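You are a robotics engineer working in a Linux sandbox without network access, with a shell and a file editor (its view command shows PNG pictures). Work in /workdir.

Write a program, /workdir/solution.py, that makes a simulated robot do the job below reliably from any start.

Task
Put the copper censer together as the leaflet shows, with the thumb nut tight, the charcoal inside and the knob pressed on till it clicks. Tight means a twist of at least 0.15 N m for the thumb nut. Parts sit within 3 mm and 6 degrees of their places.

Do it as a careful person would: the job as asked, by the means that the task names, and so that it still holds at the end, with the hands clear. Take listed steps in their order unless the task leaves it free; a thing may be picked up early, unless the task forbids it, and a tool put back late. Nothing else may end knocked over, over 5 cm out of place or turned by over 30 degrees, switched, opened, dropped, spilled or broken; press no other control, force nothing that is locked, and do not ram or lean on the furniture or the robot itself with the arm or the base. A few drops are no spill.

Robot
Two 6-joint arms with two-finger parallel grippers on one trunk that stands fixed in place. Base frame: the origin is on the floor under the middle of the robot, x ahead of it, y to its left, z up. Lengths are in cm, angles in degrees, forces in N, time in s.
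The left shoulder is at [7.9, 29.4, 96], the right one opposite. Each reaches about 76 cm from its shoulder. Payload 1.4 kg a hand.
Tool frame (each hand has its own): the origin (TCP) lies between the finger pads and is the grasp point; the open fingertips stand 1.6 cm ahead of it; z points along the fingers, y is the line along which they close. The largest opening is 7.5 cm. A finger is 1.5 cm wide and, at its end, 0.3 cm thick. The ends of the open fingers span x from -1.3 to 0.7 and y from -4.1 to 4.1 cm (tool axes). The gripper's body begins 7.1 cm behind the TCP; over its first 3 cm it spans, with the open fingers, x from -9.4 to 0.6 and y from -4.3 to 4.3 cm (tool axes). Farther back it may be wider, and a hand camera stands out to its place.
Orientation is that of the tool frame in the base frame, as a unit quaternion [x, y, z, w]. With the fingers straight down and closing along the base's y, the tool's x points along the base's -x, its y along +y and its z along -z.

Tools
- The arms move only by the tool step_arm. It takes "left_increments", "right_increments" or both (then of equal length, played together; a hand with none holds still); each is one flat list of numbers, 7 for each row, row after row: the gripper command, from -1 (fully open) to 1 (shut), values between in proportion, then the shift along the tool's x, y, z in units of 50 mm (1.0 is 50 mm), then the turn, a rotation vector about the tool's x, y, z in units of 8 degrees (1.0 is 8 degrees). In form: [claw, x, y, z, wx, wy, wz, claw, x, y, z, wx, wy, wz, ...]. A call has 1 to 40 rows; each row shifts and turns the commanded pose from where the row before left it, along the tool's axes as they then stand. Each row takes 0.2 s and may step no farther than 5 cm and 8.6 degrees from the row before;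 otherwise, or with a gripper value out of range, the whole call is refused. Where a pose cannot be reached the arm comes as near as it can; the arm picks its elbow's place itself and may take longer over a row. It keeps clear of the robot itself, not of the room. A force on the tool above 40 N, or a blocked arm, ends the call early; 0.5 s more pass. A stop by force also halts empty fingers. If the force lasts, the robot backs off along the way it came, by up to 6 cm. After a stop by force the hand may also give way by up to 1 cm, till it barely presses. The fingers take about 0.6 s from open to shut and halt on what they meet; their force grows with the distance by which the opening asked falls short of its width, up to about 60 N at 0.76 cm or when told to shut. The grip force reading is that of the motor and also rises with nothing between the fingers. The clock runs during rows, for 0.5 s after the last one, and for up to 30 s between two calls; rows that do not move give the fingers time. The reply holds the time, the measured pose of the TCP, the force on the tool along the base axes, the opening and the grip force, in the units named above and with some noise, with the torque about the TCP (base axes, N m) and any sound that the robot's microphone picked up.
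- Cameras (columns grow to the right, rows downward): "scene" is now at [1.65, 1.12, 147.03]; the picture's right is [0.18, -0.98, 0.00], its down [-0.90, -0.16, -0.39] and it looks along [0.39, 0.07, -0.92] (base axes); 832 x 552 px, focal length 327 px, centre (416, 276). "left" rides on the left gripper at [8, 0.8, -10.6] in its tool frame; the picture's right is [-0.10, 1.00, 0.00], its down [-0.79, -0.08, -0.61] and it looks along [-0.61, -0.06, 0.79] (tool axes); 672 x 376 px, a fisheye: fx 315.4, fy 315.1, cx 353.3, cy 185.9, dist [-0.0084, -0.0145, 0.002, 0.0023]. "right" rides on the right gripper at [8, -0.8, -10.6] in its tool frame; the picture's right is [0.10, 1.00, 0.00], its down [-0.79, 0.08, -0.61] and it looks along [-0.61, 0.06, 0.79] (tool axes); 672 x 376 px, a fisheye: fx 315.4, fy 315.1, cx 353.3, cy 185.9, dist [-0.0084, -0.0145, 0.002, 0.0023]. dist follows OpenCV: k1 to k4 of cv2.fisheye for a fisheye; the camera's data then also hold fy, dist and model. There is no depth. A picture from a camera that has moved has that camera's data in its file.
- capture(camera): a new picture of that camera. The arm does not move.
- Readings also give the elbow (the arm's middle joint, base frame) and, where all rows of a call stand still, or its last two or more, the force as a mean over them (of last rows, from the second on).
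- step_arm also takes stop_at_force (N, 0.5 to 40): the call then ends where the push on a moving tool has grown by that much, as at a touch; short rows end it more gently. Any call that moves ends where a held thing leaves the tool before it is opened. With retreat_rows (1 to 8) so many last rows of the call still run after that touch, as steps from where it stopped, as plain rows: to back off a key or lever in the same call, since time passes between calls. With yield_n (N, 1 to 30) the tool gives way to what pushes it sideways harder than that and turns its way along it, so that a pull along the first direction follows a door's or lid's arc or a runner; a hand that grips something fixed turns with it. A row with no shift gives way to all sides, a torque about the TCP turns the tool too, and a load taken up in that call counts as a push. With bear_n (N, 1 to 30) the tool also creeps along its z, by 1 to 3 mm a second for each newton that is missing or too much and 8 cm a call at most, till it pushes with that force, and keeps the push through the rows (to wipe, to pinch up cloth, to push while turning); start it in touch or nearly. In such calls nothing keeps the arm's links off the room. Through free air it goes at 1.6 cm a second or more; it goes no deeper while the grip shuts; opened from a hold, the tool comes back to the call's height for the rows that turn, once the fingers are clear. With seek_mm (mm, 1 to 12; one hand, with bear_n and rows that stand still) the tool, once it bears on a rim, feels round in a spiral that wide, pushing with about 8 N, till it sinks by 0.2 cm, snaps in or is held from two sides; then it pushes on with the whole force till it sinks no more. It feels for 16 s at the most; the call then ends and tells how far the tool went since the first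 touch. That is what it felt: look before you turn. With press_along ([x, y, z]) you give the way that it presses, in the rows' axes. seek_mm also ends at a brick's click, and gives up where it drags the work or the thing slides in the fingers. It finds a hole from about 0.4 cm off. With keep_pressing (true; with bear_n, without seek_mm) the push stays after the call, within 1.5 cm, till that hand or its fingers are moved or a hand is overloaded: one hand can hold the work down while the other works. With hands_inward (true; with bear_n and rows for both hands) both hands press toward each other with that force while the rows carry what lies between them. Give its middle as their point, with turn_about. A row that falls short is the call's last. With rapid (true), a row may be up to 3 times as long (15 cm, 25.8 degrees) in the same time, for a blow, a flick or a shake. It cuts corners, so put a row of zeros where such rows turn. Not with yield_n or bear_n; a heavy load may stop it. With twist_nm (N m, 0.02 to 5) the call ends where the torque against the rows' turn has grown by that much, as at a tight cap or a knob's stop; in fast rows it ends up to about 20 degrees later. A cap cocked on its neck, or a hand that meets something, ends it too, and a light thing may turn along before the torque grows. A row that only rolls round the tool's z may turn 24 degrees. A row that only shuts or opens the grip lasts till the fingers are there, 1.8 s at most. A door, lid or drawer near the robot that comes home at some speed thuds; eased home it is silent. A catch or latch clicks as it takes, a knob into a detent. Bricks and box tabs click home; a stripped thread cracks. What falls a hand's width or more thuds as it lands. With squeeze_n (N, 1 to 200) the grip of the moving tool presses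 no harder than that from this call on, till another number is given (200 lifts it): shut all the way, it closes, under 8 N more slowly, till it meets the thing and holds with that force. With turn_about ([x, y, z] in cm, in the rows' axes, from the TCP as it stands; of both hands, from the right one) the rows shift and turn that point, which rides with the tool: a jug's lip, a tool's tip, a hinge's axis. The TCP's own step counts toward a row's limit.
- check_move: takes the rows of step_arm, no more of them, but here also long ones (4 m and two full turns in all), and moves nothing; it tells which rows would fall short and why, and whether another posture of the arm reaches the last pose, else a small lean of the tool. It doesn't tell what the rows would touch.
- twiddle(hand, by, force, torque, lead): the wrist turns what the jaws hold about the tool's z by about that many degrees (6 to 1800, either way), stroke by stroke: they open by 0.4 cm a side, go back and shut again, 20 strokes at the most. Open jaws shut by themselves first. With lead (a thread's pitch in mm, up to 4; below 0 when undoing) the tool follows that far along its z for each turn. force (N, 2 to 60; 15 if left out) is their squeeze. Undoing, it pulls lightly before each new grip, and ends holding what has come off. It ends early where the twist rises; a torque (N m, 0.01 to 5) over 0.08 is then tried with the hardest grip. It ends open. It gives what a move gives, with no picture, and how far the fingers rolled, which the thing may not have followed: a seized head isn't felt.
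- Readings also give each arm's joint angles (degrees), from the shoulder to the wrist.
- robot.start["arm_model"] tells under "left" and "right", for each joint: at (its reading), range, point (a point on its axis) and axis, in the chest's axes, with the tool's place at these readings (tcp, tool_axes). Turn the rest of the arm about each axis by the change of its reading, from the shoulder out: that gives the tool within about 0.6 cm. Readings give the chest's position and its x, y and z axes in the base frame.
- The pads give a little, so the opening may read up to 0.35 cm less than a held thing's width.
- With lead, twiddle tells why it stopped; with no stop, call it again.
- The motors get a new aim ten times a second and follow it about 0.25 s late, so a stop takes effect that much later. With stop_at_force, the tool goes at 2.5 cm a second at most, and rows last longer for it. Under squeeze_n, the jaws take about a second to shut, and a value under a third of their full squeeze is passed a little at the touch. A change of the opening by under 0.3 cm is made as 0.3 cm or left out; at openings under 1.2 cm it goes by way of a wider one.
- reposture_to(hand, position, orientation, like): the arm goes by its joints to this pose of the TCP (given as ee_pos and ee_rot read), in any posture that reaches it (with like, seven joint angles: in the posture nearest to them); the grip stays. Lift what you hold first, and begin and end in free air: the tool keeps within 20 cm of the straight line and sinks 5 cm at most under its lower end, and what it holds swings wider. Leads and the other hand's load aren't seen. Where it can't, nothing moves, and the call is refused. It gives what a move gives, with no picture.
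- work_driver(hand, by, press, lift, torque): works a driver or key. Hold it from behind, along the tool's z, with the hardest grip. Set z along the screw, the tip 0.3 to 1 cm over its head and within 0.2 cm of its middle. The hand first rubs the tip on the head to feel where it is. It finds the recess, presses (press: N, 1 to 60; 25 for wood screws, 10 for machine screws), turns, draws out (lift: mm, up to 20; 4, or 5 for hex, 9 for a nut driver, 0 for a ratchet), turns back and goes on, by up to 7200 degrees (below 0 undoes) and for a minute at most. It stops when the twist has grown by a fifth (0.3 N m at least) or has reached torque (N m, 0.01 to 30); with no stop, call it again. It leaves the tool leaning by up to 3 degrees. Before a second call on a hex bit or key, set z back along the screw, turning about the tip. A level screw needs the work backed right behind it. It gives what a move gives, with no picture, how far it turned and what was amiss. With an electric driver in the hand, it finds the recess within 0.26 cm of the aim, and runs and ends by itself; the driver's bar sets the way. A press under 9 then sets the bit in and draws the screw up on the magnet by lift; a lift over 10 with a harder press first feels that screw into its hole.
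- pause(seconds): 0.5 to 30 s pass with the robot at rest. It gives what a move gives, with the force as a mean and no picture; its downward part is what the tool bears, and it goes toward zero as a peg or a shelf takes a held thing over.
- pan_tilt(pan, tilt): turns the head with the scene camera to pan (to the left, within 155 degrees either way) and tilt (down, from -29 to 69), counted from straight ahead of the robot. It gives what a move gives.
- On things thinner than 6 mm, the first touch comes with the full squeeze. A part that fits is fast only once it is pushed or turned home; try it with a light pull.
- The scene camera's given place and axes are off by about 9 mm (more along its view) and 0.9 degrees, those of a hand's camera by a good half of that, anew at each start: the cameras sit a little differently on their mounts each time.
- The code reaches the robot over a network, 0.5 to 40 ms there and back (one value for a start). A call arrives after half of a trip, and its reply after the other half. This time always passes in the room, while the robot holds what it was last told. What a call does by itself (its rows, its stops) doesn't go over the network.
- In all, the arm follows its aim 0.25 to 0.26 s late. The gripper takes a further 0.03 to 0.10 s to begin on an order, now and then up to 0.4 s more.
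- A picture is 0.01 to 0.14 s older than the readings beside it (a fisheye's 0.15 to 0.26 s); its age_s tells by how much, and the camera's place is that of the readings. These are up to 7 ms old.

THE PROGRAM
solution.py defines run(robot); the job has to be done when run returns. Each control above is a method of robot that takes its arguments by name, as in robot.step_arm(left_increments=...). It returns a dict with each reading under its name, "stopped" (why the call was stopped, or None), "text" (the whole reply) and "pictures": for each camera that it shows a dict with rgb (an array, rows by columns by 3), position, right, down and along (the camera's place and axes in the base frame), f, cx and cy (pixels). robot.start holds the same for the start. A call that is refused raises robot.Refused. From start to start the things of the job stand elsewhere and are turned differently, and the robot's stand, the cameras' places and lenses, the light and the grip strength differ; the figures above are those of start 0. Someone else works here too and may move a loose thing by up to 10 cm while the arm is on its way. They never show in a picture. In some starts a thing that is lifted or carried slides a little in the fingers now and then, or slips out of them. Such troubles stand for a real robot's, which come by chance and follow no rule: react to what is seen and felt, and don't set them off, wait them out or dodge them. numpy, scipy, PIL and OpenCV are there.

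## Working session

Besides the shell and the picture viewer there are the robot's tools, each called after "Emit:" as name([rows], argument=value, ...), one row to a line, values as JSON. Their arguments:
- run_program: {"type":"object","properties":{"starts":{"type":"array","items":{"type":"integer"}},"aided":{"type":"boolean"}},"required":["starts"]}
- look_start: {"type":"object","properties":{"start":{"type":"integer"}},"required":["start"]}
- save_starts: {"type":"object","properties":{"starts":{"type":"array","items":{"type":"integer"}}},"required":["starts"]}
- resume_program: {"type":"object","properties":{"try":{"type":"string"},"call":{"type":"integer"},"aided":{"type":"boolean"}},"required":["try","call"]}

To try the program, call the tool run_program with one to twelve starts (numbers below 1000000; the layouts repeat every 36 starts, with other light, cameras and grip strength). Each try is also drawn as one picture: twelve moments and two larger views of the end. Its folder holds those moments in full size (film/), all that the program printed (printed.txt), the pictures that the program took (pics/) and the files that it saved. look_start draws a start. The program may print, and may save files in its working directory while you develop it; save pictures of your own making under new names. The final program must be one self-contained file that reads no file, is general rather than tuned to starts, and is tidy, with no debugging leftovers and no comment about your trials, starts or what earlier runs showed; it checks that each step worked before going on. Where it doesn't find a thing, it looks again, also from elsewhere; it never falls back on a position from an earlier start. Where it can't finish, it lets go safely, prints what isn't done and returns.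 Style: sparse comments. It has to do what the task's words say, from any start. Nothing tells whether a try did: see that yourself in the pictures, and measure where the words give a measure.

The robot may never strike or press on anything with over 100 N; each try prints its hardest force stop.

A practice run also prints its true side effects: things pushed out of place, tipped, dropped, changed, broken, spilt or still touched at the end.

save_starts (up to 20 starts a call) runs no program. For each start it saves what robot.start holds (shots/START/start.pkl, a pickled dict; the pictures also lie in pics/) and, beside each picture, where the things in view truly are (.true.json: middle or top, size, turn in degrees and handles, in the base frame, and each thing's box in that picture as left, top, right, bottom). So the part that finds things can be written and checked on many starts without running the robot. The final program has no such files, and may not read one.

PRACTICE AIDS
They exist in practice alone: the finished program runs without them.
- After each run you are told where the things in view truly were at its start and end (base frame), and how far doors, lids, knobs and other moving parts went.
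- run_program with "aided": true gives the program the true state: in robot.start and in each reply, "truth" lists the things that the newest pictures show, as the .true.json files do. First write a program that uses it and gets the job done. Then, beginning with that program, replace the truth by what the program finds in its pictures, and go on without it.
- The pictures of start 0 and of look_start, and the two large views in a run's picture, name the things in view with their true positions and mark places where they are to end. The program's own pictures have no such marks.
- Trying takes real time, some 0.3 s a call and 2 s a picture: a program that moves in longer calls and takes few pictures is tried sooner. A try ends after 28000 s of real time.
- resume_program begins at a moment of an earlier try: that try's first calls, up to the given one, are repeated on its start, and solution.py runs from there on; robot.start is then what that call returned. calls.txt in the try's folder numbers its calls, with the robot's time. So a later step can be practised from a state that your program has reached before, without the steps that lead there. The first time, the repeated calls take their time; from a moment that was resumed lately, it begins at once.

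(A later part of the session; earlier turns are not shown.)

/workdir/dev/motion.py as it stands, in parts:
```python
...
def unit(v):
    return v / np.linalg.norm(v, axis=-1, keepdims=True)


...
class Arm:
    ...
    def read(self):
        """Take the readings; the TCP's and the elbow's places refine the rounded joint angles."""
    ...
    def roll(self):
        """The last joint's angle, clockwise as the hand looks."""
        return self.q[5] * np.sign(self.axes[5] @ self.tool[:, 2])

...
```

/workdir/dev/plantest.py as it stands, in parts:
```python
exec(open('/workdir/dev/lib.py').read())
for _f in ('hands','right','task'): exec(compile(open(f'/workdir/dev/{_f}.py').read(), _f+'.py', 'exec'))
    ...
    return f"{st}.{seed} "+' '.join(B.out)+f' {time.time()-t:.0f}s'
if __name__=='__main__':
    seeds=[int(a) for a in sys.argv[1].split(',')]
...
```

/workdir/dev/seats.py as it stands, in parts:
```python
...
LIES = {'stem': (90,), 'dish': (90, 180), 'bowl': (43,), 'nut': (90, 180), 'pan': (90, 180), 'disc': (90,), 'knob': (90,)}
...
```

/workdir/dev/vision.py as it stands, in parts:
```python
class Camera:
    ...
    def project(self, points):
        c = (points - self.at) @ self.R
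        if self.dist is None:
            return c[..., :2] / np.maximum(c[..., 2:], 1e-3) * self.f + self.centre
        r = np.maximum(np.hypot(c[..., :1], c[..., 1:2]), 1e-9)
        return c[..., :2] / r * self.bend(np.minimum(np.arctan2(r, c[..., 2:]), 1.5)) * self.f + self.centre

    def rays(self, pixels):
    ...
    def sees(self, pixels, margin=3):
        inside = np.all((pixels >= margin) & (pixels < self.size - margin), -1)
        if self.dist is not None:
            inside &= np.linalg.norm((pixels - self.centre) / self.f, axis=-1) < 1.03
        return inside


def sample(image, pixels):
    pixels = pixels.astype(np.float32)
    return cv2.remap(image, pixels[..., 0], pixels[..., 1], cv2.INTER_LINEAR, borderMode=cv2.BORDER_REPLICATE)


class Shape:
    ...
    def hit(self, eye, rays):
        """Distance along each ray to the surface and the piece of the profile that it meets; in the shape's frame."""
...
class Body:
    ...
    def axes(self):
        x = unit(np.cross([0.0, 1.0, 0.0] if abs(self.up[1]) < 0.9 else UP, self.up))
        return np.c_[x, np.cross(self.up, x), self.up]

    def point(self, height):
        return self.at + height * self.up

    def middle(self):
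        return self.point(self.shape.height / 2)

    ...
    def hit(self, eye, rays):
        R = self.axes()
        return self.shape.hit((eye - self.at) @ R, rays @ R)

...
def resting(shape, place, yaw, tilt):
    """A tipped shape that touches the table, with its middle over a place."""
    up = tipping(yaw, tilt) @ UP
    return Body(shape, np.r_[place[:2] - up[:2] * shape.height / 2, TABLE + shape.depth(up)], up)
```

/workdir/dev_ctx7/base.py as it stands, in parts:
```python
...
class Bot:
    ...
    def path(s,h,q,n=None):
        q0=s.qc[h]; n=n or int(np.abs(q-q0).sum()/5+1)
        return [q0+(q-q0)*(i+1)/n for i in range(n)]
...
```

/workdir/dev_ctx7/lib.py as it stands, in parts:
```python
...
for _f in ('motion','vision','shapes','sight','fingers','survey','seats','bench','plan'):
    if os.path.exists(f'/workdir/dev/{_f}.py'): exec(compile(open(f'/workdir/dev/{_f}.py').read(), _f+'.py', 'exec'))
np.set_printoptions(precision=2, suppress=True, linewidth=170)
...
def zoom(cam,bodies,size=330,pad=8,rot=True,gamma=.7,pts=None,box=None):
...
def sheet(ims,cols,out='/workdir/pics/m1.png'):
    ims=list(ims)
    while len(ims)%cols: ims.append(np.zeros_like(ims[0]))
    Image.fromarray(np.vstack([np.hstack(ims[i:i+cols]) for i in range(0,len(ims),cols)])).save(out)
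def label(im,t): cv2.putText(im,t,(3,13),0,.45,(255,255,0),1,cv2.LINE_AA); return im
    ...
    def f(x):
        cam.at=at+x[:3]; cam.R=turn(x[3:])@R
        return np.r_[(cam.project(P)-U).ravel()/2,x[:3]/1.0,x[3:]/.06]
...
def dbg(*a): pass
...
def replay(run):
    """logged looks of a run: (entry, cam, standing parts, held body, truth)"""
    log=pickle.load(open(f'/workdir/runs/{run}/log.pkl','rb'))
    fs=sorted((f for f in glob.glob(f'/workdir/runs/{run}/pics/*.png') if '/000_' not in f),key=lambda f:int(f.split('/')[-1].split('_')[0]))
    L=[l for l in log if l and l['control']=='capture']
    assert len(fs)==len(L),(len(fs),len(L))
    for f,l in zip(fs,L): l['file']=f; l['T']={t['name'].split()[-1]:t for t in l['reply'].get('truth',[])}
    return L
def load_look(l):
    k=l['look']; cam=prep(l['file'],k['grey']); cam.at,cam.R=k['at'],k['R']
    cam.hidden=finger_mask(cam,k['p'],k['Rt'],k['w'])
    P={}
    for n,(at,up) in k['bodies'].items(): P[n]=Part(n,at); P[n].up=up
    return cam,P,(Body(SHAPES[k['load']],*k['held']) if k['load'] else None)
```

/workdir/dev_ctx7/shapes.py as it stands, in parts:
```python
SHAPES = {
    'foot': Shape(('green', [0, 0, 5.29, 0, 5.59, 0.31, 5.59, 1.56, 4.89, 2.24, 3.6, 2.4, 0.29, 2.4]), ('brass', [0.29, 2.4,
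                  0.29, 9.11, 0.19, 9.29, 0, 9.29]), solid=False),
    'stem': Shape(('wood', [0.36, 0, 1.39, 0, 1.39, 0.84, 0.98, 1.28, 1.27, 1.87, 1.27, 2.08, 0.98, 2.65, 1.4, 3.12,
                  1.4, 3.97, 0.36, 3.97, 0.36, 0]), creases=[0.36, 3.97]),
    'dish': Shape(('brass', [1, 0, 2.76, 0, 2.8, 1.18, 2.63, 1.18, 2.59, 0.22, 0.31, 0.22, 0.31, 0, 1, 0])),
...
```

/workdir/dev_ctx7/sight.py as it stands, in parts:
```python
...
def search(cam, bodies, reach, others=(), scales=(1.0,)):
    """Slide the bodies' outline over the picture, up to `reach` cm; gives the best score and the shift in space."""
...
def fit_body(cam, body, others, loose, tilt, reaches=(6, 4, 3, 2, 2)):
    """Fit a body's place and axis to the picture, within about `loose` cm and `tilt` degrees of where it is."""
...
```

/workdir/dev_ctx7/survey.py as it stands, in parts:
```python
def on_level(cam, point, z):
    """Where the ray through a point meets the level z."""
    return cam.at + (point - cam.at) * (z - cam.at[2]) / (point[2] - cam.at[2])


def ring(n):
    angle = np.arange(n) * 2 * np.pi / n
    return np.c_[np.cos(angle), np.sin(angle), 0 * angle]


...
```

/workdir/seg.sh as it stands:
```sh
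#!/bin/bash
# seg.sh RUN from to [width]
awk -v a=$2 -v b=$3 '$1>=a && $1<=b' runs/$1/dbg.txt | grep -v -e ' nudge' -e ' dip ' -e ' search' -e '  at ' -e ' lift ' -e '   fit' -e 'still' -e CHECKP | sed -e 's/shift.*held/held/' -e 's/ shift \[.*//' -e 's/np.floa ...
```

```bash
cd /workdir; for s in 217 219 234; do echo == $s; grep -e STEP -e LIES -e RETRY -e RIGHTED -e ' ! ' -e TROUBLE runs/034_start$s/dbg.txt | cut -c1-150; done
```

```text
== 217
40 STEP tip nut 90 56
70    LIES nut 0.84:90/94 0.49:90/-87 0.33:90/-30 0.29:90/-141 0.29:180/161 90
76    LIES nut 0.88:90/93 0.31:0/-180 0.30:90/-68 0.29:90/65 0.29:90/144 90
76 STEP tip nut 180 96
108    LIES nut 0.89:0/-180 0.87:180/49 0.34:90/31 0.33:90/58 0.33:90/120 180
115    LIES nut 0.97:0/-180 0.93:180/140 0.58:90/-1 0.42:90/57 0.42:90/-178 180
115 STEP right nut 138
119    LIES nut 0.97:0/-180 0.93:180/73 0.55:90/-4 0.48:90/152 0.46:90/179 180
119 RIGHTED nut 180
119 STEP tip stem 90 141
126 RETRY the stem is not where it was
133 STEP tip dish 90 156
158    LIES dish 0.99:0/-180 0.75:180/6 0.21:90/-1 0.20:90/178 0.15:90/-120 0
164    LIES dish 0.80:0/-180 0.76:180/-55 0.25:90/148 0.23:90/-31 0.20:90/89 0
164 STEP tip dish 180 189
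189    LIES dish 0.87:180/72 0.83:0/-180 0.30:90/89 0.30:90/60 0.28:90/1 0
192 RETRY the ash dish is not where it was
199 STEP tip knob 90 224
227    LIES knob 0.87:90/-125 0.86:90/55 0.51:90/94 0.49:90/-82 0.49:90/-72 88
233    LIES knob 0.96:90/56 0.80:90/49 0.67:90/-123 0.61:90/150 0.56:90/-151 88
233 STEP right knob 264
237    LIES knob 1.00:90/56 0.92:90/51 0.66:90/151 0.64:90/-123 0.57:90/-26 88
248 RETRY the fingers missed the knob
255 STEP tip bowl 43 282
281    LIES bowl 0.78:43/-137 0.77:43/-137 0.39:43/0 0.36:43/-88 0.33:43/22 42
287    LIES bowl 0.77:43/-139 0.66:43/-135 0.32:43/-12 0.30:43/21 0.28:43/-23 42
287 STEP right bowl 312
290    LIES bowl 0.81:43/-138 0.67:43/-134 0.34:43/21 0.34:43/-6 0.28:43/-23 42
325    LIES bowl 0.94:0/-180 0.27:43/178 0.26:43/-150 0.24:43/-21 0.23:43/122 0
325 RIGHTED bowl 0
325 STEP tip pan 90 347
351    LIES pan 0.40:90/31 0.38:180/-86 0.35:0/-180 0.30:90/178 0.29:90/-1 90
357    LIES pan 0.37:90/97 0.37:90/-83 0.36:90/-179 0.34:90/-155 0.34:90/1 90
357 RETRY the fire pan is not where it was
364 STEP tip disc 90 392
401    LIES disc 1.00:90/101 0.69:90/7 0.37:90/109 0.28:0/-180 0.27:90/21 90
407    LIES disc 1.00:90/100 0.34:90/115 0.23:90/61 0.21:0/-180 0.20:90/29 90
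407 STEP right disc 437
410    LIES disc 1.00:90/100 0.43:90/111 0.29:90/139 0.25:90/65 0.22:90/-6 90
436    LIES disc 1.00:0/-180 0.38:90/30 0.35:90/60 0.33:90/1 0.28:90/154 180
436 RIGHTED disc 180
== 219
11 STEP tip nut 90 24
15 RETRY the thumb nut is not where it was
22 STEP tip stem 90 36
48    LIES stem 0.84:90/67 0.31:90/88 0.25:0/-180 0.20:90/33 0.17:90/116 90
55    LIES stem 0.99:90/68 0.24:90/151 0.20:90/83 0.16:90/29 0.14:0/-180 90
55 STEP right stem 75
58    LIES stem 0.99:90/68 0.25:90/151 0.15:90/88 0.15:90/120 0.15:90/27 90
91    LIES stem 0.98:0/-180 0.23:90/-3 0.19:90/150 0.18:90/63 0.13:90/122 0
91 RIGHTED stem 0
91 STEP tip dish 90 111
126    LIES dish 0.86:180/-78 0.77:0/-180 0.20:90/57 0.20:90/-123 0.15:90/30 0
132    LIES dish 0.82:180/-60 0.77:0/-180 0.27:90/-59 0.27:90/121 0.21:90/149 0
132 STEP tip dish 180 153
165    LIES dish 0.79:0/-180 0.68:180/-179 0.19:90/-90 0.18:90/89 0.18:90/61 0
171    LIES dish 0.90:180/177 0.86:0/-180 0.30:90/-4 0.19:90/179 0.18:90/153 0
171 STEP right dish 198
174    LIES dish 0.90:0/-180 0.90:180/-151 0.28:90/-8 0.25:90/176 0.20:90/-27 0
174 RIGHTED dish 0
174 STEP tip knob 90 201
206    LIES knob 0.96:90/-115 0.66:0/-180 0.57:90/117 0.49:90/-27 0.47:90/63 90
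212    LIES knob 1.00:90/-115 0.83:90/-109 0.63:90/114 0.56:90/11 0.53:90/151 90
212 STEP right knob 238
215    LIES knob 1.00:90/-114 0.79:90/-108 0.69:90/113 0.56:90/11 0.56:90/107 90
244    LIES knob 1.00:0/-180 0.79:90/150 0.77:90/-28 0.63:90/174 0.63:90/-11 0
244 RIGHTED knob 0
244 STEP tip bowl 43 271
274    LIES bowl 0.99:43/-4 0.99:43/-4 0.36:43/-51 0.31:43/16 0.30:43/173 43
280    LIES bowl 1.00:43/-5 1.00:43/-3 1.00:43/-5 0.62:0/-180 0.47:43/-45 43
280 STEP right bowl 308
283    LIES bowl 1.00:43/-4 1.00:43/-4 0.50:43/18 0.42:43/-40 0.35:43/-177 43
312    LIES bowl 0.92:0/-180 0.33:43/150 0.31:43/-149 0.29:43/122 0.25:43/-34 0
312 RIGHTED bowl 0
312 STEP tip pan 90 341
344    LIES pan 0.61:90/-87 0.60:90/93 0.38:90/65 0.34:90/-116 0.30:90/-145 90
350    LIES pan 0.96:90/-88 0.94:90/92 0.24:90/20 0.24:90/-160 0.19:90/2 90
350 STEP tip pan 180 385
378    LIES pan 0.91:0/-180 0.91:180/-109 0.28:90/-90 0.27:90/90 0.24:90/-37 0
384    LIES pan 0.98:0/-180 0.97:180/-3 0.47:90/-153 0.47:90/27 0.43:90/180 0
384 STEP right pan 430
387    LIES pan 0.79:180/-41 0.79:0/-180 0.35:90/-5 0.34:90/175 0.26:90/28 0
418    LIES pan 0.99:90/92 0.98:90/-88 0.19:90/-159 0.16:90/23 0.16:90/2 90
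444    LIES pan 0.88:0/-180 0.87:180/-44 0.37:90/1 0.37:90/-179 0.34:90/27 180
444 RIGHTED pan 180
444 STEP tip disc 90 497
471    LIES disc 1.00:90/101 0.32:90/111 0.30:90/7 0.28:0/-180 0.25:90/76 90
477    LIES disc 1.00:90/100 0.65:90/108 0.26:0/-180 0.22:90/-6 0.22:90/62 90
477 STEP right disc 533
480    LIES disc 1.00:90/100 0.70:90/107 0.22:90/68 0.21:90/155 0.21:0/-180 90
513    LIES disc 1.00:0/-180 0.42:90/27 0.39:90/4 0.38:90/152 0.33:90/57 180
513 RIGHTED disc 180
== 234
43 STEP tip nut 90 62
47 RETRY the thumb nut is not where it was
54 STEP tip stem 90 75
73 RETRY the left arm has no clear way to [51. 29. 78.]
89 STEP tip dish 90 113
122    LIES dish 0.86:180/-178 0.80:0/-180 0.23:90/148 0.12:90/-29 0.12:90/-90 0
128    LIES dish 0.77:0/-180 0.60:180/53 0.25:90/30 0.22:90/-150 0.19:90/4 0
128 STEP tip dish 180 156
156    LIES dish 0.83:0/-180 0.82:180/-39 0.28:90/148 0.11:90/59 0
159 RETRY the ash dish is not where it was
166 STEP tip knob 90 192
199    LIES knob 0.98:90/-130 0.94:90/-134 0.75:0/-180 0.58:90/89 0.46:90/-27 90
205    LIES knob 1.00:90/-130 0.63:90/-140 0.60:90/92 0.54:90/144 0.49:90/110 90
205 STEP right knob 232
208    LIES knob 1.00:90/-130 0.76:90/-139 0.68:90/96 0.63:90/3 0.54:90/142 90
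240    LIES knob 1.00:0/-180 0.77:90/147 0.75:90/123 0.74:90/-35 0.73:90/-53 0
240 RIGHTED knob 0
240 STEP tip bowl 43 269
275    LIES bowl 1.00:43/-30 1.00:43/-30 1.00:43/-30 0.41:43/19 0.27:43/173 43
281    LIES bowl 1.00:43/-27 1.00:43/-29 0.92:0/-180 0.67:43/-35 0.37:43/21 43
281 STEP right bowl 306
285    LIES bowl 1.00:43/-28 1.00:43/-29 1.00:43/-28 0.50:0/-180 0.47:43/-64 43
320    LIES bowl 0.90:0/-180 0.32:43/179 0.27:43/152 0.22:43/-13 0.20:43/120 0
320 RIGHTED bowl 0
320 STEP tip pan 90 346
357    LIES pan 0.72:90/85 0.71:90/-95 0.45:0/-180 0.44:180/-83 0.39:90/60 90
363    LIES pan 1.00:90/85 1.00:90/-95 0.53:90/3 0.52:90/-177 0.23:90/21 90
363 STEP tip pan 180 395
391    LIES pan 0.98:0/-180 0.98:180/-137 0.31:90/-100 0.28:90/30 0.27:90/-150 180
397    LIES pan 0.99:180/-62 0.98:0/-180 0.48:90/32 0.47:90/-149 0.26:90/-122 180
397 STEP right pan 434
400    LIES pan 0.97:180/-42 0.96:0/-180 0.56:90/-150 0.54:90/30 0.29:90/-175 180
418   ! step_arm stopped in row 14 (right hand): the held thing left the tool; the commanded pose is now the measured one {'heard': 'thud'}
418 RETRY the fire pan slipped out of the fingers
425 STEP tip disc 90 464
460    LIES disc 1.00:90/114 1.00:90/115 0.49:90/29 0.28:90/18 0.24:90/142 90
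466    LIES disc 1.00:90/115 0.38:90/95 0.35:0/-180 0.32:90/17 0.30:90/72 90
466 STEP right disc 506
470    LIES disc 1.00:90/114 0.45:0/-180 0.33:90/72 0.29:90/93 0.26:90/10 90
503    LIES disc 1.00:0/-180 0.52:90/88 0.49:90/33 0.48:90/61 0.40:90/5 180
503 RIGHTED disc 180
```

```bash
cd /workdir; sed -n '/STEP tip nut/,/STEP tip stem/p' runs/034_start219/dbg.txt | cut -c1-200 | head -20;  sed -n '/STEP tip stem/,/STEP tip dish/p' runs/034_start217/dbg.txt | cut -c1-200 | head -24; ./seg.sh 034_start217 237 249; python3 - <<'E'
exec(open('dev/lib.py').read())
ims=[]
for r,n in (('219',15),('217',126),('217',357),('217',247),('234',47),('217',192)):
    fs=sorted(glob.glob(f'runs/034_start{r}/look*.jpg')); f=[f for f in fs if int(f[-7:-4])<=n][-1]
    ims.append(label(cv2.resize(np.array(Image.open(f)),(672,376),interpolation=cv2.INTER_AREA),f[14:]))
sheet(ims,3)
E
```

```text
11 STEP tip nut 90 24
11 PICK nut (46, 0, 0, np.float64(67.31157359492147), array([47.01, 16.94, 74.  ]), -84) left
11 travel right [ 20. -50. 100.] z 91.9139068790566 margin 6.0 21
12    at [ 0.23 -0.57  0.96] [-1.92 -0.94  1.58] sag [ 0.07  0.03  0.12 -0.08  0.   -0.07]
12 travel left [41.08 13.14 80.37] z 80.37465837045899 margin 2.6 29
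13    at [-0.38 -0.13 -0.56] [ 0.41  0.6  -0.34] sag [-0.22 -0.35 -0.52  0.09 -0.08 -0.08]
15    search stem 0.98 [-0.19 -0.07 -0.03] 1.8
15    search dish 0.69 [ 0.04 -0.76 -0.48] 1.8
15    search bowl 0.82 [ 1.26 -0.97 -0.07] 2.0
15    search nut 0.0 [-1.73 -2.12 -2.27] 2.5
15    search knob 0.94 [-0.08 -0.19 -0.11] 2.0
15    fit [0.04 0.34 0.21] [ 0.28  0.2  -0.96] stem:0.90 dish:1.00 bowl:0.62 knob:1.00
15 LOOK left p [40.77 13.34 80.04] shift [-0.13  0.36  0.25] twist [-1.51 -0.45 -1.42] stem[-0.24  0.64] dish[-0.25  0.28] bowl[0.13 0.17] knob[-0.14  0.37] 
15 RETRY the thumb nut is not where it was
19 travel left [ 20.  50. 100.] z 80.07494158285634 margin 0.9 22
20    at [-0.17  0.04  0.25] [ 0.33 -0.46  0.13] sag [ 0.15  0.07 -0.5   0.02  0.11  0.15]
22    still foot 0.7671002745628357
22    still stem 0.9614146947860718
22    still dish 0.9353391528129578
22    still bowl 1.0
119 STEP tip stem 90 141
119 PICK stem (-38, 0, 90, np.float64(-115.09101629263168), array([35.64, 12.82, 74.  ]), 84) left
119 travel right [ 20. -50. 100.] z 80.50748204725386 margin 1.6 15
120    at [-0.06 -0.16  0.31] [-0.71  0.35 -0.6 ] sag [-0.11 -0.12  0.03 -0.07 -0.24 -0.05]
120 travel left [35.36 10.58 83.06] z 83.05801075360672 margin 3.1 34
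121    at [-0.21  0.11 -0.06] [0.2  0.13 0.16] sag [-0.06 -0.16 -0.25 -0.25 -0.34 -0.04]
123    search foot 0.98 [ 0.04  0.28 -0.13] 1.4
123    search stem 0.7 [ 0.01  0.12 -0.01] 2.5
123    search dish 0.0 [ 4.76 -4.05 -2.24] 4.5
123    search bowl 1.0 [-0.16 -0.16 -0.18] 1.5
123    search nut None [0. 0. 0.] 1.8
123    search pan None [0. 0. 0.] 1.6
123    search disc 1.0 [-0.14  0.5  -0.65] 1.7
123    search knob 0.1 [-0.03 -0.58 -0.24] 1.5
123    fit [-0.03 -0.01  0.31] [-0.68 -0.51 -0.2 ] foot:0.86 stem:0.77 bowl:0.98 disc:1.00
123 LOOK left p [35.1  10.67 83.3 ] shift [-0.04  0.17 -0.01] twist [ 0.49 -0.93 -0.08] foot[-0.15 -0.27] stem[-0.17 -0.22] bowl[-0.24 -0.19] disc[-0.03 -0.13] 
126    search foot 0.99 [-0.02 -0.12  0.07] 1.4
126    search stem 0.37 [ 0. -0.  0.] 2.5
126    search dish 0.0 [ 4.62 -3.84 -2.31] 4.5
126    search bowl 1.0 [-0.    0.17  0.06] 1.4
126    search nut None [0. 0. 0.] 1.5
126    search pan None [0. 0. 0.] 1.4
126    search disc 1.0 [-0.09 -0.01 -0.1 ] 1.5
126    search knob 0.0 [ 1.33 -1.45 -0.48] 1.4
237 LOOK left p [40.98 26.89 81.41]
237    LIES knob 1.00:90/56 0.92:90/51 0.66:90/151 0.64:90/-123 0.57:90/-26 88
237 PICK knob (-50, 0, 0, (55.039850339416084), array([44.47, 26.65, 74.  ]), 12) left
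237 travel left [40.57 26.4  81.53] z 81.40907989529488 margin 1.3 22
240 LOOK left p [40.37 26.42 81.6 ]
243 LOOK left p [40.56 25.96 79.16]
246 LOOK left p [40.73 26.12 76.07]
246    miss [0.86 1.01 0.07]
247    miss [0.1  0.06 0.02]
248    width 0.0 moved [-0.04  0.1   0.05]
248 RETRY the fingers missed the knob
```

View /workdir/pics/m1.png

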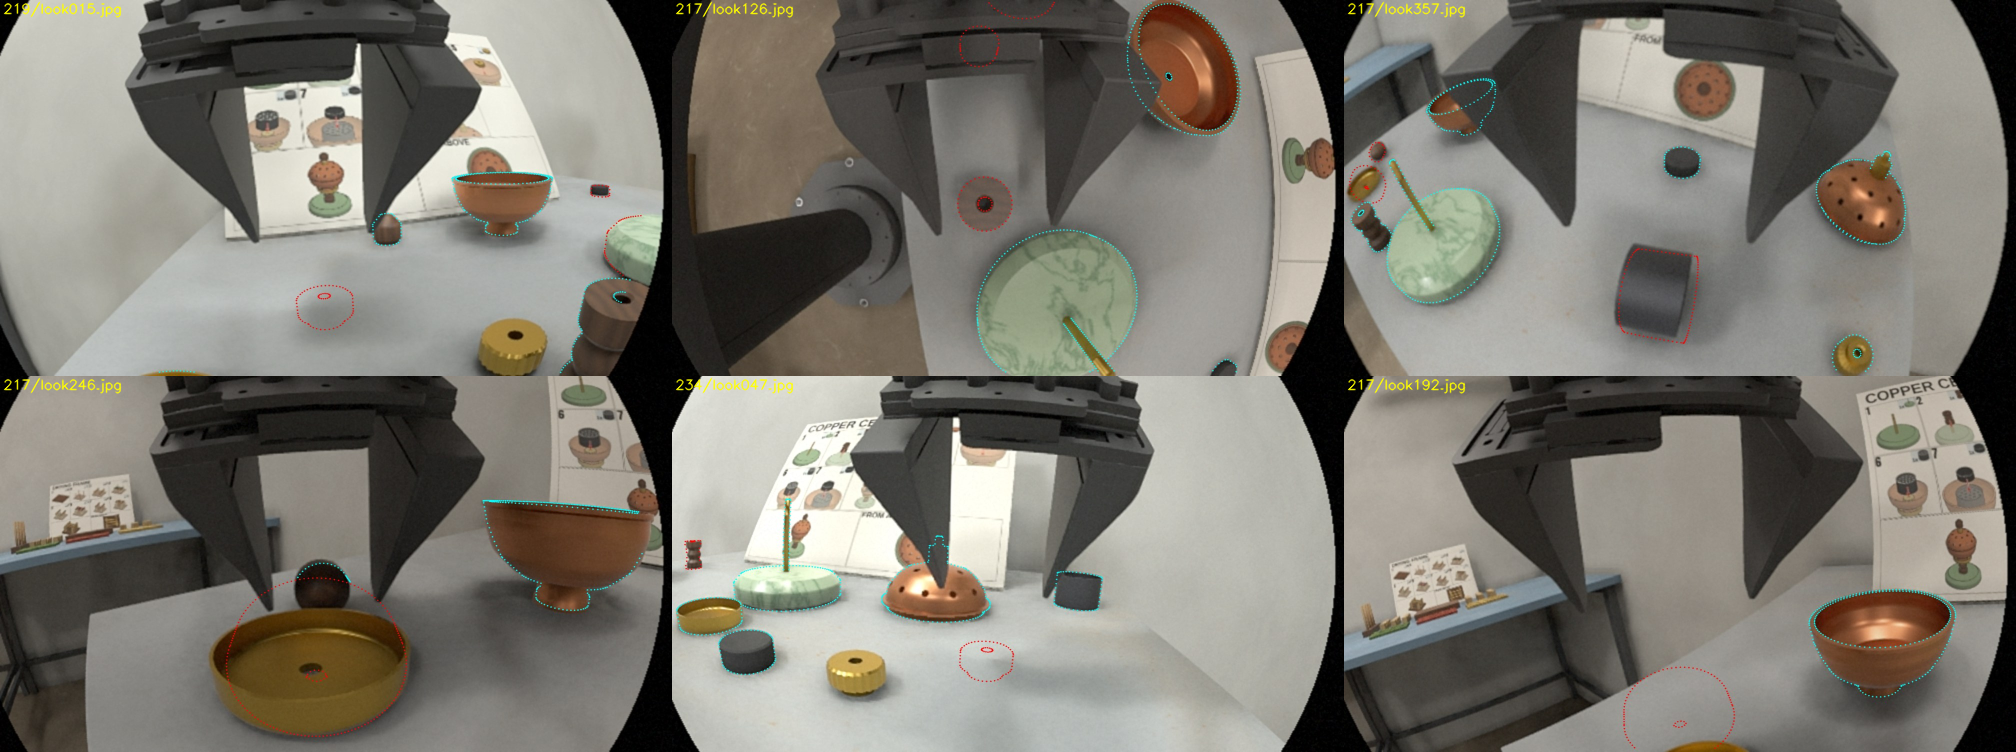

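```bash
cd /workdir; cat > dev/t21.py <<'E'
exec(open('/workdir/dev/lib.py').read())
for _f in ('hands','right'): exec(compile(open(f'/workdir/dev/{_f}.py').read(), _f+'.py', 'exec'))
import re
def cases():
    for run in sorted(os.path.basename(r) for r in glob.glob('/workdir/runs/03[4-9]_*')+glob.glob('/workdir/runs/04*')):
        L={l['n']:l for l in replay(run)}
        for m in re.finditer(r'^(\d+) +LIES (\w+)',open(f'/workdir/runs/{run}/dbg.txt').read(),re.M):
            if int(m[1]) in L and m[2] in L[int(m[1])]['T']: yield run,L[int(m[1])],m[2]
    for run,ns in (('033_start165',(209,212,231,234)),('033_start211',(186,204,207,231,236,239))):
        L={l['n']:l for l in replay(run)}
        for n in ns: yield run,L[n],'nut'
if __name__=='__main__':
    ims=[]
    for run,l,n in cases():
        t=l['T'][n]
        if n in sys.argv[1].split(',') and (t['tilt']<10 or t['tilt']>170 or len(sys.argv)>2):
            cam,P,_=load_look(l); c=np.array(t['centre'])
            k=[q for q in P if q!=n and q in l['T'] and q in l['look']['seen']]
            if k: c[:2]+=np.median([(P[q].middle()-l['T'][q]['centre'])[:2] for q in k],0)
            h=(SHAPES[n].radius+.9)/np.linalg.norm(c-cam.at)*cam.f[0]
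            ims.append(label(zoom(cam,[],230,box=(*cam.project(c),h),gamma=.6),f"{run[-3:]}:{l['n']} {t['tilt']}"))
    sheet(ims,8)
E
python3 dev/t21.py nut,dish,pan
```

```text
Traceback (most recent call last):
  File "/workdir/dev/t21.py", line 15, in <module>
    t=l['T'][n]
      ~~~~~~^^^
KeyError: 'nut'
```

View /workdir/pics/m1.png

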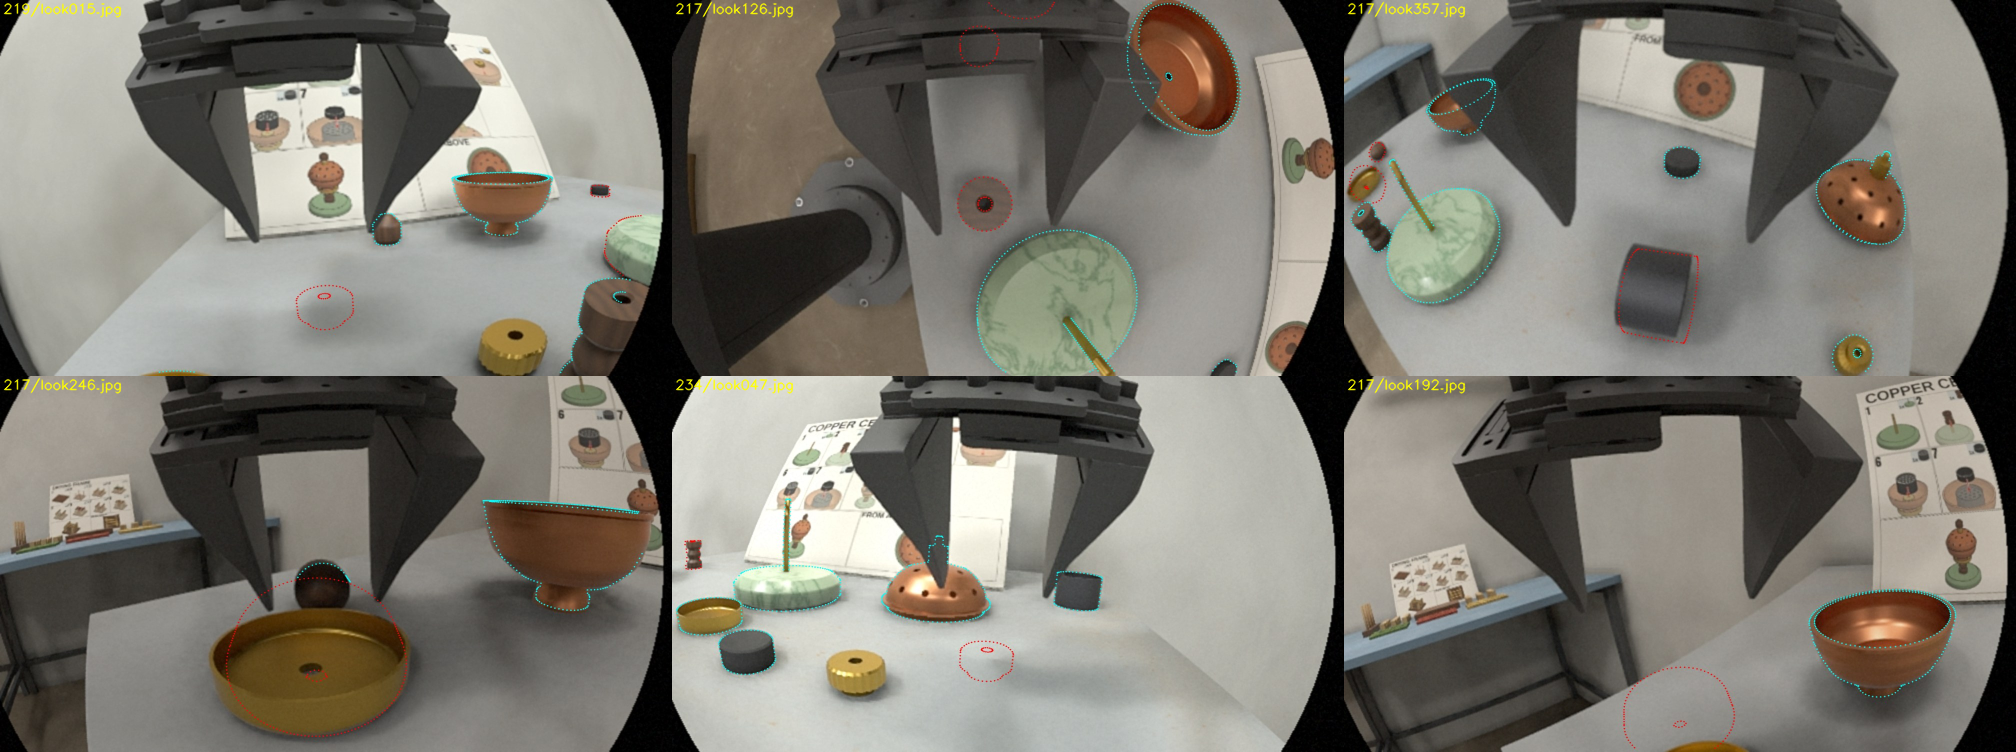

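```bash
cd /workdir; sed -i "s/for n in ns: yield run,L\[n\],'nut'/for n in ns:\n            if 'nut' in L[n]['T']: yield run,L[n],'nut'/" dev/t21.py; python3 dev/t21.py nut,dish,pan && echo ok
```

```text
ok
```

View /workdir/pics/m1.png

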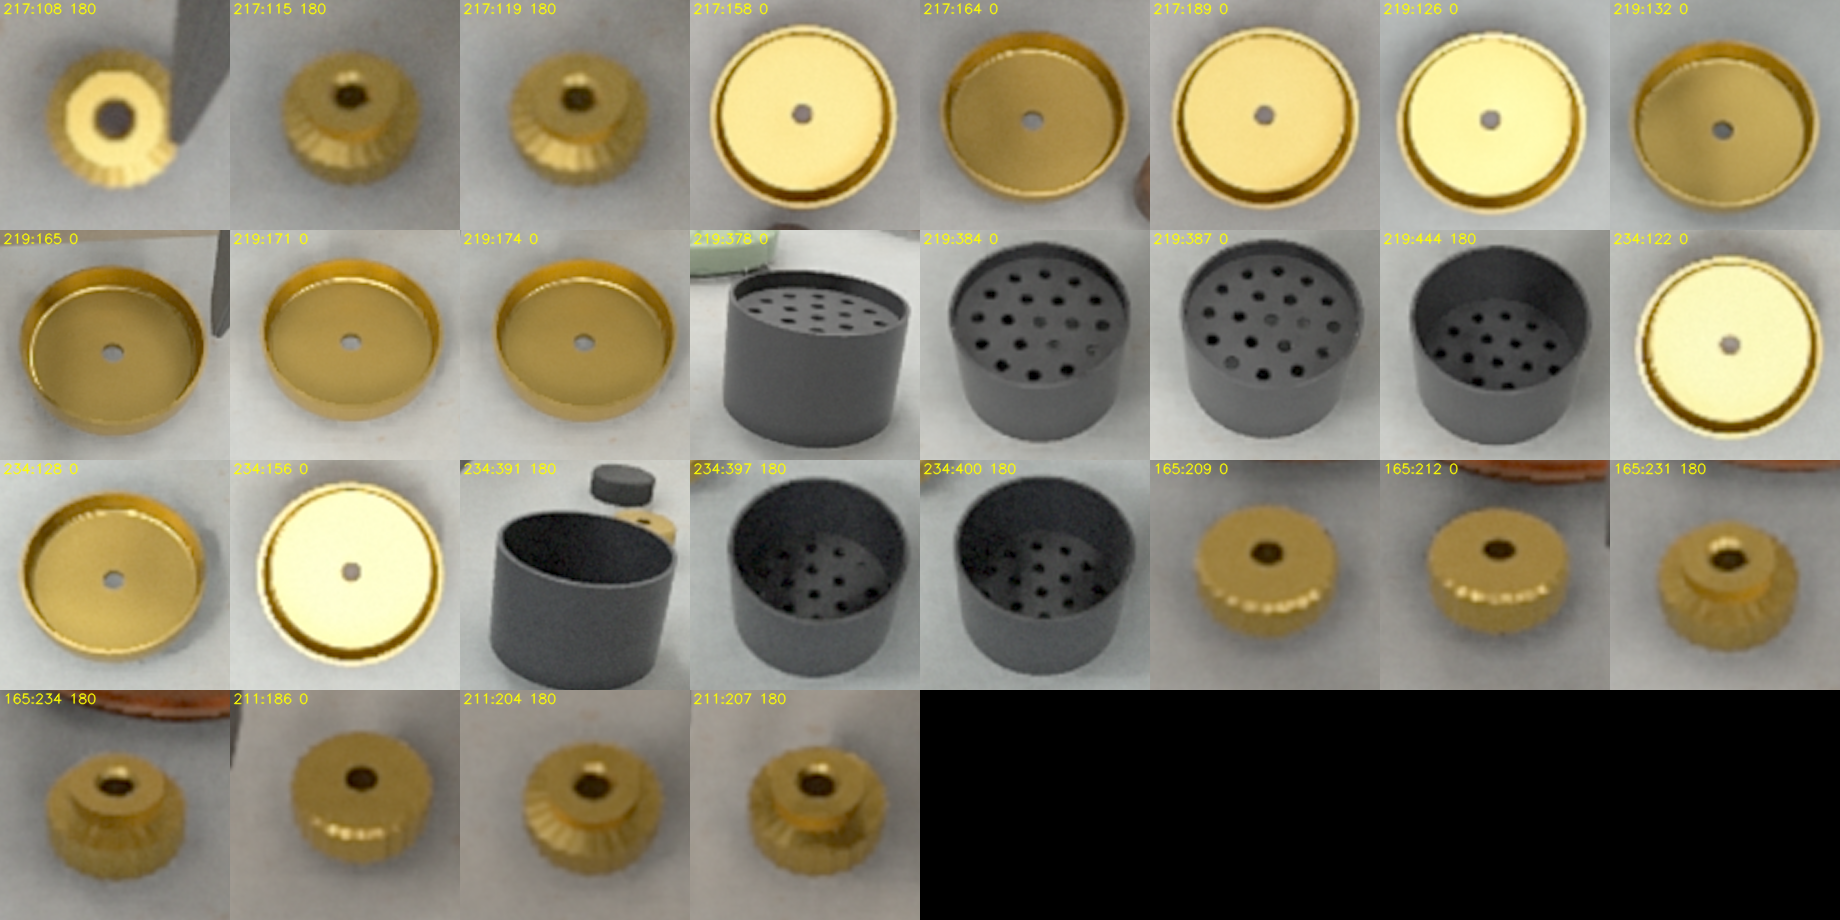

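```bash
cd /workdir; cat > dev/t22.py <<'E'
exec(open('/workdir/dev/t21.py').read().split("if __name__")[0])
ims=[]
for run,ns,n in (('034_start217',(66,70,76,79,82,85),'nut'),('034_start217',(351,357),'pan'),('034_start219',(344,350,418),'pan'),('034_start234',(357,363),'pan'),('034_start219',(48,55,206),None)):
    L={l['n']:l for l in replay(run) if 'look' in l}
    for k in ns:
        l=L[min(L,key=lambda j:abs(j-k))]; m=n or ('stem' if k<100 else 'knob')
        if m not in l['T']: continue
        cam,P,H=load_look(l); c=H.middle() if H else P[m].middle()
        h=(SHAPES[m].radius+1.3)/np.linalg.norm(c-cam.at)*cam.f[0]
        ims.append(label(zoom(cam,[H or P[m]] if m=='nut' else [],300,box=(*cam.project(c),h),gamma=.6),f"{run[-3:]}:{l['n']} {l['T'][m]['tilt']}"))
sheet(ims,6)
E
python3 dev/t22.py
```

```text
(no output)
```

View /workdir/pics/m1.png

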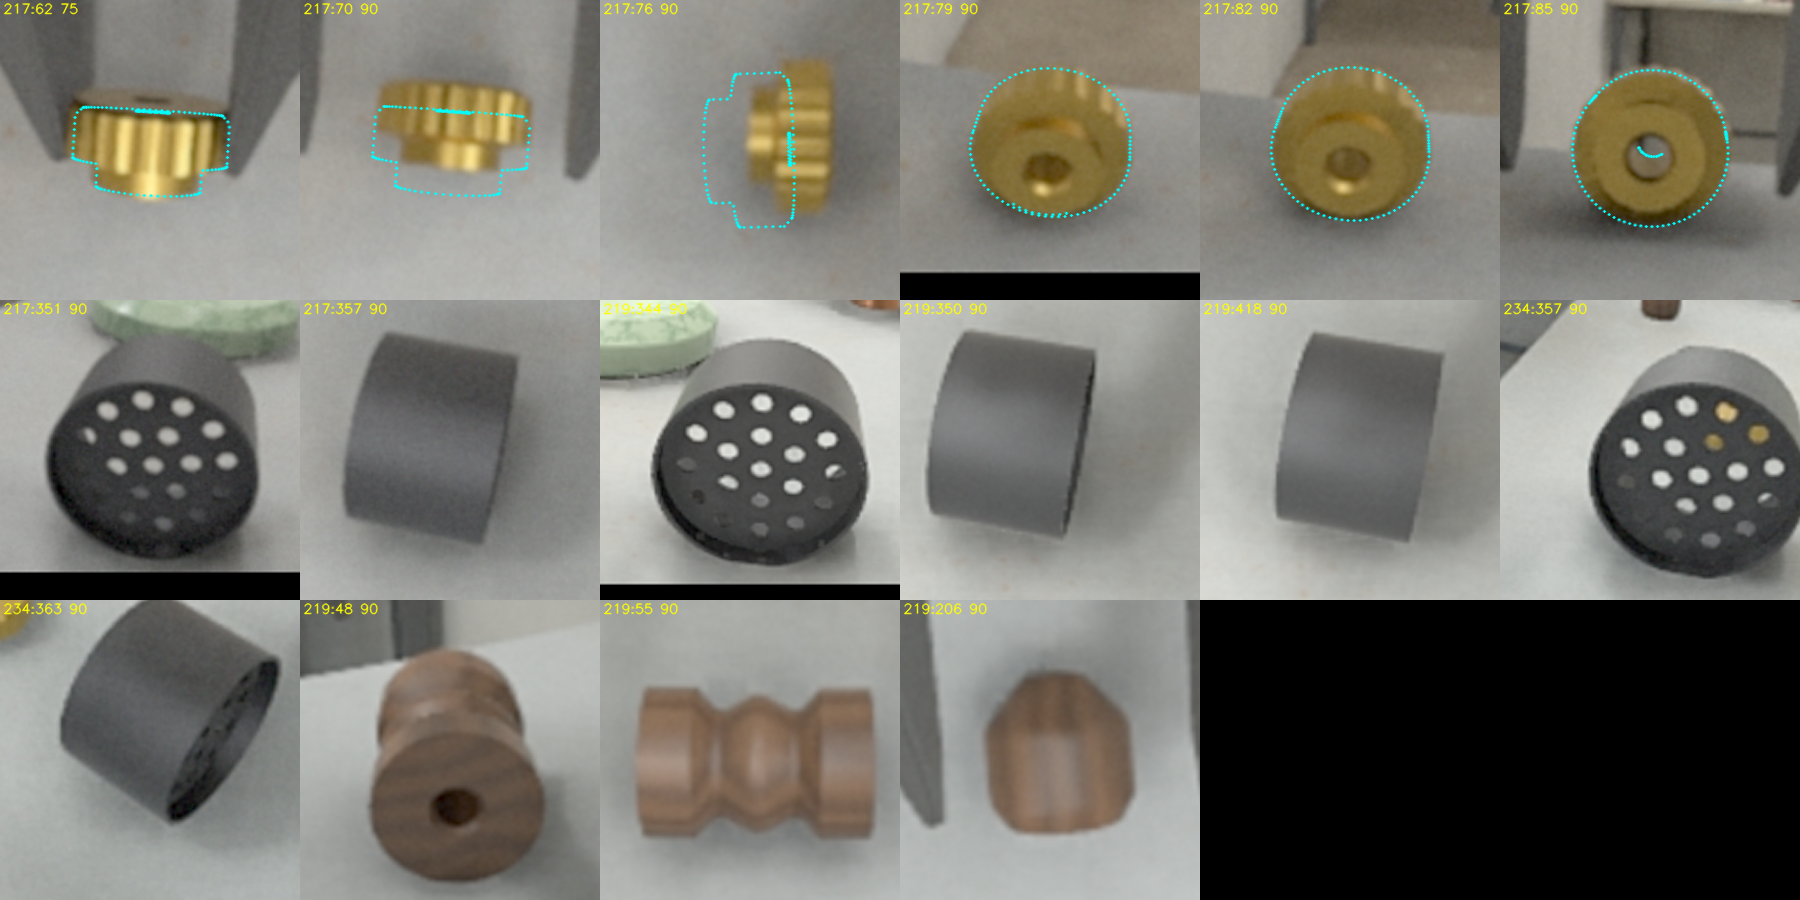

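```bash
cd /workdir; cat >> dev/sight.py <<'E'


def inner_edges(cam, body):
    """How clearly the picture has edges along the circles inside a body's outline, more than just beside them."""
    image, scores = np.log(cv2.GaussianBlur(cam.rgb, (0, 0), 0.7) + 12), [0.0]
    for r, z in np.unique(body.shape.b[body.shape.b[:, 0] > 0.1], axis=0):
        X = body.point(z) + ring(48) @ body.axes().T * r
        uv = cam.project(X)
        normal = unit(np.roll(uv, 1, 0) - np.roll(uv, -1, 0))[:, ::-1] * [1, -1]
        line = uv[:, None] + np.arange(-4.5, 4.6, 1.5)[:, None] * normal[:, None]
        shown = body.hit(cam.at, unit(X - cam.at))[0] > np.linalg.norm(X - cam.at, axis=1) - 0.12
        shown &= (sample(cam.hidden, line) < 0.5).all(1) & cam.sees(uv)
        if r > 0.5:
            shown &= np.isfinite(body.hit(cam.at, cam.rays(line[:, [0, -1]]).reshape(-1, 3))[0]).reshape(-1, 2).all(1)
        colour = sample(image, line)
        steps = np.linalg.norm(colour[:, 2:] - colour[:, :-2], axis=2)
        scores.append((shown * np.tanh(8 * (steps[:, 2] - (steps[:, 0] + steps[:, 4]) / 2))).mean())
    return sum(scores)
E
cat > dev/t23.py <<'E'
exec(open('/workdir/dev/t21.py').read().split("if __name__")[0])
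def more():
    for run in ('033_start165','033_start211','033_start156','033_start187','033_start190','033_start209'):
        k=0
        for l in replay(run):
            if 'look' in l:
                for n in ('nut','dish','pan'):
                    if n in l['look']['seen'] and n in l['T'] and l['T'][n]['centre'][2]<76 and np.linalg.norm((l['look']['p']-l['T'][n]['centre'])[:2])<3 and l['look']['p'][2]>77: yield run,l,n
res=[]
for run,l,n in [*cases(),*more()]:
    t=l['T'][n]
    if n in sys.argv[1].split(',') and (t['tilt']<10 or t['tilt']>170):
        cam,P,_=load_look(l); part=P[n]; others=[q for q in P.values() if q is not part]; out=[]
        for tilt in (0,180):
            body=resting(part.shape,part.middle(),0,tilt)
            score, shift = search(cam, [body], 3.5, others, (0.93, 1.0, 1.07))
            body = resting(part.shape, on_level(cam, body.middle() + shift, body.middle()[2]), 0, tilt)
            seen, share = fit_body(cam, body, others, (0.5, 0.5, 0.3), (1, 1, 10), (10, 6, 4, 3, 2, 2))
            out.append((share,inner_edges(cam,seen)))
        if t['tilt']>90: out=out[::-1]
        v=unit(cam.at-seen.middle())
        res.append((n,t['tilt']>90,round(np.degrees(np.arccos(v[2]))),f"{run[-3:]}:{l['n']}",np.round(out,2).T.ravel()))
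for r in sorted(res,key=lambda r:r[:3]): print(*r, 'BAD' if r[4][0]+.2*r[4][2]<r[4][1]+.2*r[4][3]+.03 else '')
E
python3 dev/t23.py nut,dish,pan
```

```text
dish False 9 234:156 [0.83 0.82 1.69 1.52] 
dish False 10 234:122 [0.8  0.86 1.68 1.49] BAD
dish False 12 217:158 [ 0.99  0.75  1.97 -0.75] 
dish False 13 217:189 [ 0.83  0.87  1.76 -0.49] 
dish False 15 219:126 [ 0.77  0.86  1.3  -0.41] 
dish False 26 217:164 [0.8  0.76 1.4  0.07] 
dish False 26 219:132 [ 0.77  0.82  1.39 -0.  ] 
dish False 27 234:128 [0.77 0.6  1.34 0.1 ] 
dish False 31 219:165 [0.79 0.68 1.08 0.26] 
dish False 33 219:171 [0.86 0.9  1.09 0.29] 
dish False 34 219:174 [0.9  0.9  1.16 0.2 ] 
dish False 35 156:118 [0.81 0.86 1.15 0.08] 
dish False 36 190:53 [ 0.86  0.89  1.09 -0.11] 
dish False 38 165:105 [ 0.89  0.86  1.25 -0.21] 
dish False 38 211:95 [ 0.86  0.87  1.03 -0.22] 
dish False 38 190:84 [0.84 0.9  1.21 0.09] 
dish False 39 187:127 [ 0.85  0.89  1.07 -0.17] 
dish False 39 187:153 [0.91 0.89 1.25 0.02] 
dish False 41 190:80 [ 0.82  0.82  0.93 -0.35] 
dish False 41 209:124 [ 0.88  0.87  1.3  -0.01] 
dish False 42 187:149 [ 0.82  0.79  1.38 -0.51] 
dish False 44 156:121 [ 0.81  0.86  0.89 -0.37] 
dish False 45 165:108 [ 0.84  0.86  1.25 -0.05] 
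dish False 45 187:130 [ 0.86  0.87  0.57 -0.13] 
dish False 45 187:156 [ 0.81  0.86  1.42 -0.27] 
dish False 45 190:56 [ 0.84  0.89  0.64 -0.11] 
dish False 45 209:127 [ 0.86  0.84  0.7  -0.06] 
dish False 46 211:98 [ 0.85  0.87  0.15 -0.02] BAD
nut False 32 211:183 [ 1.    0.93  1.27 -0.64] 
nut False 32 156:219 [ 0.99  0.89  1.32 -0.83] 
nut False 33 209:212 [ 1.    0.92  1.4  -0.73] 
nut False 34 187:299 [ 1.    0.96  1.28 -0.73] 
nut False 35 187:270 [ 1.    0.96  1.31 -0.73] 
nut False 36 190:211 [ 0.94  0.9   1.26 -0.79] 
nut False 38 187:294 [ 0.94  0.95  1.58 -0.84] 
nut False 40 211:186 [ 1.    0.99  1.31 -0.93] 
nut False 40 211:186 [ 1.    0.99  1.31 -0.93] 
nut False 40 156:222 [ 0.93  0.9   1.52 -0.86] 
nut False 40 187:273 [ 0.98  0.96  1.55 -0.87] 
nut False 40 187:302 [ 0.99  0.97  1.41 -0.99] 
nut False 40 209:215 [ 1.    0.98  1.5  -0.9 ] 
nut False 41 165:209 [ 0.99  0.95  1.32 -0.96] 
nut False 41 165:209 [ 0.99  0.95  1.32 -0.96] 
nut False 43 190:214 [ 1.    0.98  1.37 -0.85] 
nut False 48 165:212 [ 0.99  0.96  1.43 -0.66] 
nut False 48 165:212 [ 0.99  0.96  1.43 -0.66] 
nut True 4 217:108 [ 0.87  0.9   1.33 -0.16] 
nut True 32 217:119 [0.93 0.97 1.29 0.11] 
nut True 33 217:115 [ 0.93  0.97  1.3  -0.24] 
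nut True 33 211:204 [ 1.    1.    1.53 -0.15] 
nut True 33 211:204 [ 1.    1.    1.53 -0.15] 
nut True 34 165:738 [ 0.99  1.    1.84 -0.27] 
nut True 34 211:1048 [ 0.95  1.    1.39 -0.11] 
nut True 35 165:499 [ 0.95  1.    1.65 -0.4 ] 
nut True 35 211:788 [ 0.96  1.    1.69 -0.38] 
nut True 36 211:493 [ 0.99  1.    1.83 -0.5 ] 
nut True 36 211:1314 [ 0.99  1.    1.7  -0.43] 
nut True 38 211:1044 [ 0.97  1.    1.62 -0.58] 
nut True 39 211:207 [ 0.98  1.    1.46 -0.5 ] 
nut True 39 211:207 [ 0.98  1.    1.46 -0.5 ] 
nut True 40 211:1051 [ 0.97  1.    1.51 -0.72] 
nut True 40 211:1317 [ 1.    1.    1.62 -0.53] 
nut True 41 165:231 [ 0.97  1.    1.53 -0.77] 
nut True 41 165:231 [ 0.97  1.    1.53 -0.77] 
nut True 41 165:502 [ 0.99  1.    1.65 -0.83] 
nut True 41 165:741 [ 0.98  1.    1.63 -0.52] 
nut True 41 211:785 [ 0.99  1.    1.57 -0.66] 
nut True 41 211:791 [ 0.96  1.    1.62 -0.69] 
nut True 42 165:735 [ 0.98  1.    1.77 -0.78] 
nut True 42 211:490 [ 0.98  1.    1.45 -0.8 ] 
nut True 43 211:497 [ 0.98  1.    1.66 -0.75] 
nut True 44 165:495 [ 0.99  1.    1.64 -0.93] 
nut True 45 211:1310 [ 0.97  1.    1.45 -0.89] 
nut True 48 165:234 [ 0.98  0.92  1.49 -0.82] 
nut True 48 165:234 [ 0.98  0.92  1.49 -0.82] 
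pan False 31 219:387 [ 0.79  0.79  0.27 -0.2 ] 
pan False 33 219:384 [ 0.98  0.97  0.56 -0.02] 
pan False 35 156:358 [0.97 0.96 0.4  0.06] 
pan False 36 187:492 [ 0.95  0.95  0.3  -0.06] 
pan False 38 190:401 [ 0.99  0.99  0.38 -0.04] 
pan False 41 156:361 [ 0.97  0.97  0.41 -0.09] 
pan False 41 187:496 [ 0.93  0.93  0.43 -0.03] 
pan False 41 209:405 [ 1.    1.    0.46 -0.06] 
pan False 44 190:404 [0.98 0.98 0.47 0.13] 
pan False 45 156:364 [ 1.    0.99  0.36 -0.07] 
pan False 47 187:499 [ 0.93  0.93  0.38 -0.01] 
pan False 48 190:407 [ 0.92  0.92  0.45 -0.08] 
pan False 52 209:408 [1.   1.   0.57 0.03] 
pan False 55 209:412 [1.   1.   0.57 0.23] 
pan False 61 187:462 [0.98 0.97 0.48 0.14] 
pan False 65 219:378 [0.91 0.91 0.62 0.26] 
pan False 67 187:489 [1.   1.   0.58 0.15] 
pan False 71 187:466 [0.99 0.99 0.57 0.19] 
pan False 77 187:469 [ 0.99  0.99  0.26 -0.03] 
pan True 32 219:444 [ 0.87  0.88  0.31 -0.15] 
pan True 33 234:400 [ 0.97  0.96  0.14 -0.06] 
pan True 34 234:397 [ 0.99  0.98  0.22 -0.07] 
pan True 62 234:391 [ 0.98  0.98  0.06 -0.01] BAD
```

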